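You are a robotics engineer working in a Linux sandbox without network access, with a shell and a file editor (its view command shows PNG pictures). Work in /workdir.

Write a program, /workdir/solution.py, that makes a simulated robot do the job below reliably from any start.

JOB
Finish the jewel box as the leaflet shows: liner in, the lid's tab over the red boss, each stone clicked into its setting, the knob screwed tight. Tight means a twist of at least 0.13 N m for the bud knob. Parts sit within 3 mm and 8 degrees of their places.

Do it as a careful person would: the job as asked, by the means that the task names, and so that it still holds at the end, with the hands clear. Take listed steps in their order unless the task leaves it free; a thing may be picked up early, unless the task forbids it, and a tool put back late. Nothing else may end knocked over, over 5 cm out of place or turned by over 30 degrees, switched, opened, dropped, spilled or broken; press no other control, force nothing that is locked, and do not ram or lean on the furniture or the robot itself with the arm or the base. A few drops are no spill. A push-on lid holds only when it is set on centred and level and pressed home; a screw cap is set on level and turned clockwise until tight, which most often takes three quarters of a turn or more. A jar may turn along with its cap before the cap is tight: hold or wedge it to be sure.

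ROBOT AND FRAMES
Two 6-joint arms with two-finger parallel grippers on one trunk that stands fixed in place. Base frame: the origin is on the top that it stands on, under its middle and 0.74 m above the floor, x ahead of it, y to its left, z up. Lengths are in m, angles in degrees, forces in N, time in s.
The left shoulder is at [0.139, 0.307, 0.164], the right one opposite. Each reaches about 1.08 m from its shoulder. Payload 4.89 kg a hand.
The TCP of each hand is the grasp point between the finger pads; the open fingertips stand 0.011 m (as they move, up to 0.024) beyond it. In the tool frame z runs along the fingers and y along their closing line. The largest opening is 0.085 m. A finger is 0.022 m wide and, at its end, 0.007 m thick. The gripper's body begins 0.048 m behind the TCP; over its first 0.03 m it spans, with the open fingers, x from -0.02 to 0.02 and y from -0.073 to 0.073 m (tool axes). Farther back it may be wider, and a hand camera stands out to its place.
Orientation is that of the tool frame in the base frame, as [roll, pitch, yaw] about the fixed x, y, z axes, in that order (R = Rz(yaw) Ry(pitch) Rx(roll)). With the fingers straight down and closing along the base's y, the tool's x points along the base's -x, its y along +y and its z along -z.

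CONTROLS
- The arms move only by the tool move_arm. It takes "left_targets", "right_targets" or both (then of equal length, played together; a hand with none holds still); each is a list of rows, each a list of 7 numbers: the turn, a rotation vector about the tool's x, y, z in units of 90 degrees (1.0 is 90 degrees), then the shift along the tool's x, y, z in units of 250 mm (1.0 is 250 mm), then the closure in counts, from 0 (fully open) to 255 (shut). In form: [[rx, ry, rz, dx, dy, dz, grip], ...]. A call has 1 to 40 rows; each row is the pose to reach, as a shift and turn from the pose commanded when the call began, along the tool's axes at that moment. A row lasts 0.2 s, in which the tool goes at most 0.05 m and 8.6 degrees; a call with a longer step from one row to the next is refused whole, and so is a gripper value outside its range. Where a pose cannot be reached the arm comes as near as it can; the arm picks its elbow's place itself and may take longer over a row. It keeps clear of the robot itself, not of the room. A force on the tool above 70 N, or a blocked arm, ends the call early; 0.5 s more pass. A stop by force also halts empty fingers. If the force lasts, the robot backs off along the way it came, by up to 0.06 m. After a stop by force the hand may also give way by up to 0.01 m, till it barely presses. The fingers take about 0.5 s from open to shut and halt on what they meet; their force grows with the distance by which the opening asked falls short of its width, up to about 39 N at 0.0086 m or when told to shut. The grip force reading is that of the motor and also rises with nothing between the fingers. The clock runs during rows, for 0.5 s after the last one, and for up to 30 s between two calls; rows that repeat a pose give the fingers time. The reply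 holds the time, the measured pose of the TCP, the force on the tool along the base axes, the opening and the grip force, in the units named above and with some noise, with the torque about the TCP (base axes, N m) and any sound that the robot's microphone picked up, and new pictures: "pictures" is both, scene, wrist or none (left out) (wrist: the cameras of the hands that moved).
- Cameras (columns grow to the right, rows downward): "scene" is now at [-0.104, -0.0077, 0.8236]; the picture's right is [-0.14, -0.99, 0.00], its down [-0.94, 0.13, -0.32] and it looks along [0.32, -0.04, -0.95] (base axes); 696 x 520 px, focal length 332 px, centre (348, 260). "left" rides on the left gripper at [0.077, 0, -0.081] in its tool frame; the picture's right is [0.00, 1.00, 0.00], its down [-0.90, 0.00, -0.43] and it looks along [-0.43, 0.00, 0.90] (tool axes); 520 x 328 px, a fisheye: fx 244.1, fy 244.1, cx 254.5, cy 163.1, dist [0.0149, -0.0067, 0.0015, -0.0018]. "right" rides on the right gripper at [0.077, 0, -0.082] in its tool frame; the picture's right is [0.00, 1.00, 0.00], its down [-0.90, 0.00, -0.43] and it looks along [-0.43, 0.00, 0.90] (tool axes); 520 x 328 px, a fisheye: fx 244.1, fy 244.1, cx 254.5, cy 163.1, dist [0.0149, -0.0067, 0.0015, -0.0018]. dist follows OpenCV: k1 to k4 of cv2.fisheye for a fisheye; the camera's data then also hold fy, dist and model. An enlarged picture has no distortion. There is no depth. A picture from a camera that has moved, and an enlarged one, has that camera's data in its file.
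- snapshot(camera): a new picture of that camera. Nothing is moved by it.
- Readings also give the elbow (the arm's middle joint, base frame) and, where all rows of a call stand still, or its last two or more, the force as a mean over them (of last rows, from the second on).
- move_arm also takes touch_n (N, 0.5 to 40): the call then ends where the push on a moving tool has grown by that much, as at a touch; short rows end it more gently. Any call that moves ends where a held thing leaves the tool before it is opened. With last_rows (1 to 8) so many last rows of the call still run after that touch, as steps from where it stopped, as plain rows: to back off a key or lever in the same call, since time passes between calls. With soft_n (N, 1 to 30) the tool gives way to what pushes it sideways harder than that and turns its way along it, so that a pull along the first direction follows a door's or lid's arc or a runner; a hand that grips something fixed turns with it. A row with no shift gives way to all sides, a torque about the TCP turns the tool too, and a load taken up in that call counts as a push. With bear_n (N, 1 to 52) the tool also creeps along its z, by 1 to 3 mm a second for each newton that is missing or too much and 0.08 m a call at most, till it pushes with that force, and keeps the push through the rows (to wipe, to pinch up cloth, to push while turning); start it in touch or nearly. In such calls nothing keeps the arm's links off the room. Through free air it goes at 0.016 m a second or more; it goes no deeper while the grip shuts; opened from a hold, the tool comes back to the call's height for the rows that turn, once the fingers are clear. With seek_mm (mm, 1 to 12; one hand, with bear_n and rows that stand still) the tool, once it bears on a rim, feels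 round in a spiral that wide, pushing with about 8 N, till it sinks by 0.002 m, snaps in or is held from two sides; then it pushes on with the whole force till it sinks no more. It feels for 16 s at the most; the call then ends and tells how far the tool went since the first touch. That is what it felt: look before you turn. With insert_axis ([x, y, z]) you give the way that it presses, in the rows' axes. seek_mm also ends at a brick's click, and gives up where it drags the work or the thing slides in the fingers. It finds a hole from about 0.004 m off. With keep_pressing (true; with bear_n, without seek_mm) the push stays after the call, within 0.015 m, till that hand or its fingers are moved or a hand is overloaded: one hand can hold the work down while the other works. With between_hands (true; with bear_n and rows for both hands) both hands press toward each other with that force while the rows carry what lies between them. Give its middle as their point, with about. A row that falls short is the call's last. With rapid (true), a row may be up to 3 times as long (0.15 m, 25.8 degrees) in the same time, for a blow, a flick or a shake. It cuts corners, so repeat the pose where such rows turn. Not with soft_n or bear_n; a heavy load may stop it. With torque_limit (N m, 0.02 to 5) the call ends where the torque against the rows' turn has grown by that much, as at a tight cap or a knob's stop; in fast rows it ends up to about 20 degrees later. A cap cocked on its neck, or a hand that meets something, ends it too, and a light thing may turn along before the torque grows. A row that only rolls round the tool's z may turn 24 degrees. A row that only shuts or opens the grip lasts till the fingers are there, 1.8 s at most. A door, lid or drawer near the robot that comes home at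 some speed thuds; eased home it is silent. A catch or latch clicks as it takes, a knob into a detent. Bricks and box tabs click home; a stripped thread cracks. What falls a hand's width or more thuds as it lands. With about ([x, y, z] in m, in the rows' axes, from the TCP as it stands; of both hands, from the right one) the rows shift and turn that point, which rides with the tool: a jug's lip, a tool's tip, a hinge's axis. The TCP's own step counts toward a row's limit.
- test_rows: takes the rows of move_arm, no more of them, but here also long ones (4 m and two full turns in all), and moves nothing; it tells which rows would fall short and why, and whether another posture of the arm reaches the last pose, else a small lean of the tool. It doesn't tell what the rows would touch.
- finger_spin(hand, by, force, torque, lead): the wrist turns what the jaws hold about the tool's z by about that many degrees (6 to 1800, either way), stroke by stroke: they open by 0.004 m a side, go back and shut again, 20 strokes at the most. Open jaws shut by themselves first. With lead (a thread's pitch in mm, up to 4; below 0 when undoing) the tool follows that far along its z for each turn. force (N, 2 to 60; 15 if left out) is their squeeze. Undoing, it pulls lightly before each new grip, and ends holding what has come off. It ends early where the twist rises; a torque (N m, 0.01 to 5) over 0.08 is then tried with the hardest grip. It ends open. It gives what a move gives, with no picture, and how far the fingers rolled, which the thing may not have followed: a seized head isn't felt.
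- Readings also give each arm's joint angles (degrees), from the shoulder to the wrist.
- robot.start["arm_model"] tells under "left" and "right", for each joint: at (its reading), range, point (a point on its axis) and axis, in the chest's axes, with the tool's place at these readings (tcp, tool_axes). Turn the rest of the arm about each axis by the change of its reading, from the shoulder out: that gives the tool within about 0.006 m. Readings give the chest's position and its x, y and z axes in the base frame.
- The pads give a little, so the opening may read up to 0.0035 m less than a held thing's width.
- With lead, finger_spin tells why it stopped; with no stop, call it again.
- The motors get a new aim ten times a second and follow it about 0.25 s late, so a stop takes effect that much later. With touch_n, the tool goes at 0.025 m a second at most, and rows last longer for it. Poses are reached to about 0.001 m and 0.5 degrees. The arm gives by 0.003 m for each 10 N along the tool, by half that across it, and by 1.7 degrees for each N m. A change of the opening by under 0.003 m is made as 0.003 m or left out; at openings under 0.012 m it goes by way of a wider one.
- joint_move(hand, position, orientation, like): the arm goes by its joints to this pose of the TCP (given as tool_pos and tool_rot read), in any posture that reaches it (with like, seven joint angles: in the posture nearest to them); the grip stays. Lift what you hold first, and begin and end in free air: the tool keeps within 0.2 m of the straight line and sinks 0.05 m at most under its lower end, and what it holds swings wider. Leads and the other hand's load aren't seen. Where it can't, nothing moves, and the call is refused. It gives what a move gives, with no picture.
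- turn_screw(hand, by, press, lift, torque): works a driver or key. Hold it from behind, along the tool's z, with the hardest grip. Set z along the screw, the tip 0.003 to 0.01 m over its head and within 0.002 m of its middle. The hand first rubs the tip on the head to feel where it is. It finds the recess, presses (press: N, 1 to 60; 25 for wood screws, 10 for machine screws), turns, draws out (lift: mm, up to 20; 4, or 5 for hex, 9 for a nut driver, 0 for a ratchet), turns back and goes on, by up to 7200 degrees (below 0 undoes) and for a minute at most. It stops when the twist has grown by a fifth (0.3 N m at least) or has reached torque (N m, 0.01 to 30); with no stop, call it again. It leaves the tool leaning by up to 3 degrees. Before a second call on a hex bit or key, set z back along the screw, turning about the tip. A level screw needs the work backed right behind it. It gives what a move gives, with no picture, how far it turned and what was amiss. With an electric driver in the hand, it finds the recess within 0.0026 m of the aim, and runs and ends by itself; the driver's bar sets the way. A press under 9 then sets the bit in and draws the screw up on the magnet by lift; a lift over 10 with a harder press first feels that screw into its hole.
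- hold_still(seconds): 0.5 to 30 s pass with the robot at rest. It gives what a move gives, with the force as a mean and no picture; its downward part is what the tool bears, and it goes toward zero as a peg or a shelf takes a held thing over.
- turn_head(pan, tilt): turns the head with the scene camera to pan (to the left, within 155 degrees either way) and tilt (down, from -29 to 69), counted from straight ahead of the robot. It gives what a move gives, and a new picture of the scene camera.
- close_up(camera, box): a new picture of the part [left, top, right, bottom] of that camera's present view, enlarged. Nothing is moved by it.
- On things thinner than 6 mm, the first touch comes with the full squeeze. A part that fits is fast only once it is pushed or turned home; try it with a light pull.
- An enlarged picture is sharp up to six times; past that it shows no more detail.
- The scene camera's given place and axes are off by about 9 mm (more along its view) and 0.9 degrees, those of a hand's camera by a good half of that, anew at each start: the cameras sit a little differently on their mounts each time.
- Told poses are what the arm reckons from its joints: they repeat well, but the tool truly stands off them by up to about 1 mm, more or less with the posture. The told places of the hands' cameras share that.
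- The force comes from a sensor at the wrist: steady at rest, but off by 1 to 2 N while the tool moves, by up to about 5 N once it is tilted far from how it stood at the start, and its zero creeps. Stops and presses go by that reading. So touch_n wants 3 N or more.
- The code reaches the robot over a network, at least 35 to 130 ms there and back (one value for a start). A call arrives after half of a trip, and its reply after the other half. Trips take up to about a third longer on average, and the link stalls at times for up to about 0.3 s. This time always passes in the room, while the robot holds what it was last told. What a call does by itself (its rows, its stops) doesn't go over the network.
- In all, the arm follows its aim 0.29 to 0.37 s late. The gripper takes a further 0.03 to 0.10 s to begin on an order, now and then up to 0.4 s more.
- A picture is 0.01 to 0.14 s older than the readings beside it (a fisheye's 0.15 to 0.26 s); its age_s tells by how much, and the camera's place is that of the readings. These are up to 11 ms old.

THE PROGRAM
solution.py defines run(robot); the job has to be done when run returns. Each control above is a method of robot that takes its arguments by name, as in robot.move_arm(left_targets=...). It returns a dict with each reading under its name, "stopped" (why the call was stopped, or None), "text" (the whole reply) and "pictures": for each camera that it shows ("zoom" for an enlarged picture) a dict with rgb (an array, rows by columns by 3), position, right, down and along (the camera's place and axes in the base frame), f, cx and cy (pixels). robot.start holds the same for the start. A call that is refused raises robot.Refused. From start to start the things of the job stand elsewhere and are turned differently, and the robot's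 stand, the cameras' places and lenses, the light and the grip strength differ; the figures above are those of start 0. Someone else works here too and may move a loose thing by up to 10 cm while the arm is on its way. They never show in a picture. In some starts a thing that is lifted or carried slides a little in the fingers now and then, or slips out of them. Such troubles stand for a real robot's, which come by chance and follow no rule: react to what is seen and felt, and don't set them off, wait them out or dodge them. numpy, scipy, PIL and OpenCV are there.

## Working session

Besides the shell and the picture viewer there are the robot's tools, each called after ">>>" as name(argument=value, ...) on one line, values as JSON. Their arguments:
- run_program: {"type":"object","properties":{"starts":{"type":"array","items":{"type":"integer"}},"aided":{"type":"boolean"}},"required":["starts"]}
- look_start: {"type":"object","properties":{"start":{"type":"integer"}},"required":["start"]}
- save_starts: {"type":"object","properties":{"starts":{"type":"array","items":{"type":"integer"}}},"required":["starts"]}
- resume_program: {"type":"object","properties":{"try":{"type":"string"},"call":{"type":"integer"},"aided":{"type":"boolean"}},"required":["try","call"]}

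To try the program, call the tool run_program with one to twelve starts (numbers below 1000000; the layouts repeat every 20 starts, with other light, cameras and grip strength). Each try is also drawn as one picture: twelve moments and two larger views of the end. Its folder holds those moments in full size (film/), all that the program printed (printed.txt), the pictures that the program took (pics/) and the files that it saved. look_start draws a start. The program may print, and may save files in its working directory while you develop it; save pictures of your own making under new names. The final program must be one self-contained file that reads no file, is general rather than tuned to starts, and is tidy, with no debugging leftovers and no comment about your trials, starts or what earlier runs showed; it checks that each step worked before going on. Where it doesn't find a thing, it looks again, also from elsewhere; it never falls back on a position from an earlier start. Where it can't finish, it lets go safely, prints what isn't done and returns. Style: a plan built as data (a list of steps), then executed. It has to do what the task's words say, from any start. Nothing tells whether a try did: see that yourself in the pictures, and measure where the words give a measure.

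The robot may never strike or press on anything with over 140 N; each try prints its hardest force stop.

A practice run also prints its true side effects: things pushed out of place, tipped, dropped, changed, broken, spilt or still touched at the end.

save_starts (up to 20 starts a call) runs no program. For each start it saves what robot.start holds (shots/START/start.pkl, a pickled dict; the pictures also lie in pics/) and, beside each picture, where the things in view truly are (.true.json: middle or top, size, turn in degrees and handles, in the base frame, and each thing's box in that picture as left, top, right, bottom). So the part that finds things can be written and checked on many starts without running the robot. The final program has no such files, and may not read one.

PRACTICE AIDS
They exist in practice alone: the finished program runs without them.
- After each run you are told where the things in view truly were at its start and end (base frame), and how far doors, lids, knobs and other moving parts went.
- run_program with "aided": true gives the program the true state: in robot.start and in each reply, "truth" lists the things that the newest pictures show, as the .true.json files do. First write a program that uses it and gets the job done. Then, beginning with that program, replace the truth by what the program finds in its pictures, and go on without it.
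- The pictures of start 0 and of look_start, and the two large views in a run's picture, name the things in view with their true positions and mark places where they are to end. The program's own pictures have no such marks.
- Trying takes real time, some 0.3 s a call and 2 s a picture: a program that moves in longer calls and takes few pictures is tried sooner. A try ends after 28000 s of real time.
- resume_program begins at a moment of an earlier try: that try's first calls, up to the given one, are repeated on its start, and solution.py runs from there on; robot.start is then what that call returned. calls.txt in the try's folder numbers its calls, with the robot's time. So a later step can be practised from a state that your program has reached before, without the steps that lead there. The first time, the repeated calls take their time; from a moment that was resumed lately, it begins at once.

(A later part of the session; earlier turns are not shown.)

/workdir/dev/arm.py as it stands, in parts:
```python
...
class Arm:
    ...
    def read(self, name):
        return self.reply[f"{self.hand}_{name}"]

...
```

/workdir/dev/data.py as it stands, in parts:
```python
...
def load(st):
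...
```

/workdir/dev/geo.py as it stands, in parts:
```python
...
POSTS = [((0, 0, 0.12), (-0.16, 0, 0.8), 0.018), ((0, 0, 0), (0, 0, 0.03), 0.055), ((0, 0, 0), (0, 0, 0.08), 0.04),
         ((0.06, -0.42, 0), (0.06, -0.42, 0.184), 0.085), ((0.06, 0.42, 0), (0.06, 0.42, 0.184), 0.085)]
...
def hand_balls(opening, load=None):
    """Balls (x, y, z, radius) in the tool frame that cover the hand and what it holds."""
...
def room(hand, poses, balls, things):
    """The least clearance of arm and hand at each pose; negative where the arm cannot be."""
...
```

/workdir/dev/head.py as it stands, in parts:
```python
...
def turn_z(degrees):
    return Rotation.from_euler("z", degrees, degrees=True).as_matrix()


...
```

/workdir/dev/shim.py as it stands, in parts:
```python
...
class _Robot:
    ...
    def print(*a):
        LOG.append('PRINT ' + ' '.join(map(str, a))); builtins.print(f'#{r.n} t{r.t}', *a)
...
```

```bash
cd /workdir; python3 - <<'E'
import pickle,collections
D=collections.defaultdict(list)
for az,op,dy,lean,z,r,why,short in pickle.load(open('runs/021_start2/probe.pkl','rb')):
    D[az,op,dy,lean].append(f"{(r+short)*1e3:4.0f}{why[-4:][:2] if r else '  '}")
for k,v in D.items(): print(k,' '.join(v))
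E
```

```text
(-60, 0.018, 0, 0)  133 a  133 a  133 a  133 a  130 a
(-60, 0.018, 0, 10)  115 a  118 a  120 a  120 a  120bo
(-60, 0.018, 0, 15)  115bo  118bo  122bo  122bo  122bo
(-60, 0.018, 0, 20)  115bo  119bo  124bo  124bo  124bo
(-60, 0.018, 30, 0)  134 a  134 a  134 a  134 a  131 a
(-60, 0.018, 30, 15)  119bo  122bo  126bo  126bo  126bo
(-60, 0.018, 60, 0)  151bo  147bo  139bo  137 a  137 a
(-60, 0.018, 90, 0)  158bo  151bo  141bo  144 a  144 a
(-60, 0.032, 0, 0)  133 a  133 a  133 a  133 a  130 a
(-60, 0.032, 0, 10)  114 a  116 a  118 a  118 a  118bo
(-60, 0.032, 0, 15)  114bo  117bo  120bo  120bo  120bo
(-60, 0.032, 0, 20)  113bo  118bo  122bo  122bo  122bo
(-60, 0.032, 30, 0)  133 a  133 a  133 a  133 a  131 a
(-60, 0.032, 30, 15)  118bo  122bo  126bo  126bo  126bo
(-60, 0.032, 60, 0)  151bo  148bo  140bo  137 a  137 a
(-60, 0.032, 90, 0)  160bo  156bo  144bo  145 a  145 a
(-60, 0.048, 0, 0)  133 a  133 a  133 a
(-60, 0.048, 0, 10)  114 a  118 a  117 a
(-60, 0.048, 0, 15)  112bo  118bo  118bo
(-60, 0.048, 0, 20)  112bo  120bo  119bo
(-60, 0.048, 30, 0)  133 a  133 a  133 a
(-60, 0.048, 30, 15)  119bo  126bo  126bo
(-60, 0.048, 60, 0)  154bo  138bo  139 a
(-60, 0.048, 90, 0)  165bo  148bo  147bo
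(-110, 0.018, 0, 0)  131 a  131 a  131 a  131 a  128 a
(-110, 0.018, 0, 10)  251bo  251bo  251bo  251bo  251bo
(-110, 0.018, 0, 15)  251bo  251bo  251bo  251bo  251bo
(-110, 0.018, 0, 20)  251bo  251bo  251bo  251bo  251bo
(-110, 0.018, 30, 0)  131 a  131 a  131 a  131 a  128 a
(-110, 0.018, 30, 15)  251bo  251bo  251bo  251bo  251bo
(-110, 0.018, 60, 0)  154bo  149bo  143bo  135 a  136 a
(-110, 0.018, 90, 0)  159bo  152bo  143bo  141 a  142 a
(-110, 0.032, 0, 0)  131 a  131 a  131 a  131 a  127 a
(-110, 0.032, 0, 10)  251bo  251bo  251bo  251bo  251bo
(-110, 0.032, 0, 15)  251bo  251bo  251bo  251bo  251bo
(-110, 0.032, 0, 20)  251bo  251bo  251bo  251bo  251bo
(-110, 0.032, 30, 0)  131 a  131 a  131 a  131 a  127 a
(-110, 0.032, 30, 15)  251bo  251bo  251bo  251bo  251bo
(-110, 0.032, 60, 0)  156bo  153bo  147bo  137 a  137 a
(-110, 0.032, 90, 0)  162bo  156bo  148bo  144 a  143 a
(-110, 0.048, 0, 0)  131 a  131 a  131 a
(-110, 0.048, 0, 10)  251bo  251bo  251bo
(-110, 0.048, 0, 15)  251bo  251bo  251bo
(-110, 0.048, 0, 20)  251bo  251bo  251bo
(-110, 0.048, 30, 0)  131 a  131 a  131 a
(-110, 0.048, 30, 15)  251bo  251bo  251bo
(-110, 0.048, 60, 0)  159bo  145bo  139bo
(-110, 0.048, 90, 0)  165bo  153bo  145bo
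(60, 0.018, 0, 0)    0      0      0      0      0  
(60, 0.018, 0, 10)    0      0      0      0      0  
(60, 0.018, 0, 15)    0      0      0      0      0  
(60, 0.018, 0, 20)    0      0      0      0      0  
(60, 0.018, 30, 0)    0      0      0      0      0  
(60, 0.018, 30, 15)    0      0      0      0      0  
(60, 0.018, 60, 0)   91bo    0      0      0      0  
(60, 0.018, 90, 0)   96bo   92bo    0      0      0  
(60, 0.032, 0, 0)    0      0      0      0      0  
(60, 0.032, 0, 10)    0      0      0      0      0  
(60, 0.032, 0, 15)    0      0      0      0      0  
(60, 0.032, 0, 20)    0      0      0      0      0  
(60, 0.032, 30, 0)    0      0      0      0      0  
(60, 0.032, 30, 15)    0      0      0      0      0  
(60, 0.032, 60, 0)   94bo    0      0      0      0  
(60, 0.032, 90, 0)   97bo   92bo   86bo    0      0  
(60, 0.048, 0, 0)    0      0      0  
(60, 0.048, 0, 10)    0      0      0  
(60, 0.048, 0, 15)    0      0      0  
(60, 0.048, 0, 20)    0      0      0  
(60, 0.048, 30, 0)    0      0      0  
(60, 0.048, 30, 15)    0      0      0  
(60, 0.048, 60, 0)   94bo   89bo    0  
(60, 0.048, 90, 0)  100bo   92bo   87bo
```

```bash
cd /workdir; grep -m2 "commanded pose now" runs/019_start2/log.txt | cut -c100-500; cat dev/e5.py | head -60; python3 - <<'E'
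import sys,pickle
exec(''.join(open(f'dev/{n}.py').read() for n in ('head','cam','shapes','vis','geo')))
import collections
def limits():
    D=collections.defaultdict(list)
    for f in ('021','020'):
      for az,op,dy,lean,z,r,why,short in pickle.load(open(f'runs/{f}_start2/probe.pkl','rb')):
        if r==0.25 or lean>25 or (f=='020' and op>0.04): continue
        if f=='020': op=0.085
        base=np.array([0,0] if az==60 else [0.06,0.42]); rs=np.arange(0.2,0.06,-0.001)
        poses=np.array([np.r_[base+q*turn_z(az)[:2,0],z,az-dy,lean] for q in rs])
        g=room('right',poses,hand_balls(op),[]); m=rs[np.argmax(g<0)] if (g<0).any() else 0
        D[az,op,dy,lean].append(f"{(m-r-short)*1e3:4.0f}" if r else f"({m*1e3:.0f})")
    for k,v in D.items():
        if k[1]!=0.048: print(k,' '.join(v))
POSTS[3:]=[((0.06,0.42,0),(0.06,0.42,0.18),0.092),((0.06,0.42,0.035),(0.06,0.42,0.06),0.105)]
limits()
E
```

```text
0.01 w0.016 stopped in row 9 (left hand): the force on the tool changed by as much as was asked; the commanded pose now lies on the row's line, as far along as the tool got 
.0 w0.0241 stopped in row 3 (left hand): the force on the tool changed by as much as was asked; the commanded pose now lies on the row's line, as far along as the tool got 
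def run(robot):
    b=Bot(robot)
    out=[]
    def shot(h,box,tag):
        r=robot.close_up(camera=h,box=box) if box else robot.snapshot(camera=h)
        p=r['pictures']['zoom' if box else h]
        out.append(dict(pic=p,hand=h,tag=tag,pose=b.pose(h) if h!='scene' else None,width=b.r.get(h+'_width'),truth=r.get('truth')))
        return r
    b.park('right')
    h='left'
    b.to(h,[0.35,0.15,0.25],down(180),g=0)
    for yaw,z in ((250,0.12),(160,0.17),(70,0.12),(-20,0.17)):
        b.to(h,[0.21,0.11,z],down(yaw),hold=2); r=shot(h,[110,0,400,240],'cal'); 
    print(list(r.keys()))
    bx=np.array(b.thing('jewel box')['centre'])*[1,1,0]
    b.to(h,bx+[0.02,0,0.14],down(0),hold=2); shot(h,[150,40,360,250],'box')
    b.to(h,bx+[0,0,0.14],down(90),hold=2); shot(h,[150,40,360,250],'box')
    b.to(h,[0.13,-0.2,0.2],down(0),hold=2); shot(h,None,'wide'); shot(h,[110,0,400,240],'wide')
    c=np.array(b.thing('velvet liner')['centre'])*[1,1,0]; y=b.thing('velvet liner')['yaw']
    b.to(h,c+[0,0,0.1],down(y),hold=2); shot(h,[150,40,360,250],'liner')
    b.to(h,c+[0,0,0.1],down(y-80),hold=2); shot(h,[150,40,360,250],'liner')
    c=np.array(b.thing('jewel box lid')['centre'])*[1,1,0]; y=b.thing('jewel box lid')['yaw']-90
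    b.to(h,c+[0,0,0.09],down(y),hold=2); shot(h,[150,40,360,250],'lid'); shot(h,[180,50,330,200],'lid')
    b.to(h,c+[0,0.0,0.09],down(y+70),hold=2); shot(h,[150,40,360,250],'lid')
    b.to(h,[0.2,-0.1,0.17],down(0))
    if abs(bx[1])<0.01:
        b.go(h,[0.066,0,0.16],g=255)
        b.go(h,[0.066,0,0.10],touch_n=3,tag='bracket',hold=2); shot(h,[180,120,330,270],'bracket')
        b.go(h,[0.066,0,0.16])
    b.go(h,[0.25,0.05,0.2],down(45),g=0)
    b.go(h,[0.4,0.2,0.25],down(120))
    b.park('left')
    shot('scene',[180,200,360,380],'scene');shot('scene',[310,200,510,390],'scene')
    b.unpark('right'); h='right'
    for yaw,z in ((110,0.12),(200,0.17),(290,0.12),(380,0.17)):
        b.to(h,[0.16,0.17,z],down(yaw),hold=2); shot(h,[110,0,400,240],'cal'); shot(h,None,'wide')
    for name in ('square turquoise stone','round coral stone','lotus collar','bud knob'):
        c=np.array(b.thing(name)['centre'])*[1,1,0]
        if name[0] in 'lb' and (c[0]<0.03 or c[1]>0.26): continue
        for yaw,lean,z in ((360,0,0.06),(290,0,0.06),(360,-30,0.055)):
            b.to(h,c+[0,0,z],down(yaw,lean),hold=2); r=b.zoom(h,c+[0,0,0.01],42)
            out.append(dict(pic=r['pictures']['zoom'],hand=h,tag=name,pose=b.pose(h),width=b.r.get(h+'_width'),truth=r.get('truth')))
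        b.by(h,[0,0,0.06])
    import pickle; pickle.dump(out,open('views.pkl','wb'))
(-60, 0.018, 0, 0)   -1   -1   -1   -1    2
(-60, 0.018, 0, 10)    2   -0   -1   -1   -2
(-60, 0.018, 0, 15)    2    2   -2   -2   -2
(-60, 0.018, 0, 20)    4    2   -2   -2   -3
(-60, 0.018, 30, 0)    4   -0   -2   -2    1
(-60, 0.018, 30, 15)    6    4   -0   -0   -1
(-60, 0.018, 60, 0)    6    6    9   11   11
(-60, 0.018, 90, 0)    6   10   15   12   12
(-60, 0.032, 0, 0)   -1   -1   -1   -1    2
(-60, 0.032, 0, 10)    3    1   -0   -0   -1
(-60, 0.032, 0, 15)    2    1   -1   -1   -2
(-60, 0.032, 0, 20)    5    2   -1   -1   -2
(-60, 0.032, 30, 0)    5    2   -1   -1    1
(-60, 0.032, 30, 15)    9    6    3    3    2
(-60, 0.032, 60, 0)    7    6    9   12   12
(-60, 0.032, 90, 0)    6    6   14   13   13
(-110, 0.018, 0, 0)    1    1    1    1    4
(-110, 0.018, 30, 0)    7    3    1    1    4
(-110, 0.018, 60, 0)    3    4    5   13   12
(-110, 0.018, 90, 0)    5    9   13   15   14
(-110, 0.032, 0, 0)    1    1    1    1    5
(-110, 0.032, 30, 0)    7    4    1    1    5
(-110, 0.032, 60, 0)    2    1    2   12   12
(-110, 0.032, 90, 0)    4    6    9   13   14
(60, 0.018, 0, 0) (89) (73) (65) (61) (0)
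(60, 0.018, 0, 10) (68) (68) (68) (64) (0)
(60, 0.018, 0, 15) (70) (70) (69) (66) (0)
(60, 0.018, 0, 20) (71) (71) (71) (67) (0)
(60, 0.018, 30, 0) (89) (73) (71) (68) (0)
(60, 0.018, 30, 15) (76) (76) (75) (71) (61)
(60, 0.018, 60, 0)    2 (89) (82) (73) (63)
(60, 0.018, 90, 0)    6    6 (89) (81) (77)
(60, 0.032, 0, 0) (89) (73) (64) (0) (0)
(60, 0.032, 0, 10) (66) (66) (66) (62) (0)
(60, 0.032, 0, 15) (68) (68) (67) (63) (0)
(60, 0.032, 0, 20) (69) (69) (68) (64) (0)
(60, 0.032, 30, 0) (89) (75) (73) (70) (0)
(60, 0.032, 30, 15) (78) (78) (78) (73) (63)
(60, 0.032, 60, 0)   -0 (90) (83) (76) (69)
(60, 0.032, 90, 0)    7    8    5 (83) (79)
(-90, 0.085, 0, 0)    2   -0    1   10   23
(-90, 0.085, 0, 15)    7   -1   -1   14 (93)
(-90, 0.085, 0, 25) -124 -101   -2 (97) (94)
(-90, 0.085, 45, 0)   -3    3    1   17   21
(-90, 0.085, 90, 0)   -1    8   10   12   21
(-45, 0.085, 0, 0)    1   -1   -1   -1    8
(-45, 0.085, 0, 15)    2   -7   -9    2   -0
(-45, 0.085, 0, 25)   -2  -10  -12    9   -2
(-45, 0.085, 45, 0)    5    4   11   17   24
(-45, 0.085, 45, 25)   11    7    6   29   18
(-45, 0.085, 90, 0)    9   13   18   18   25
```

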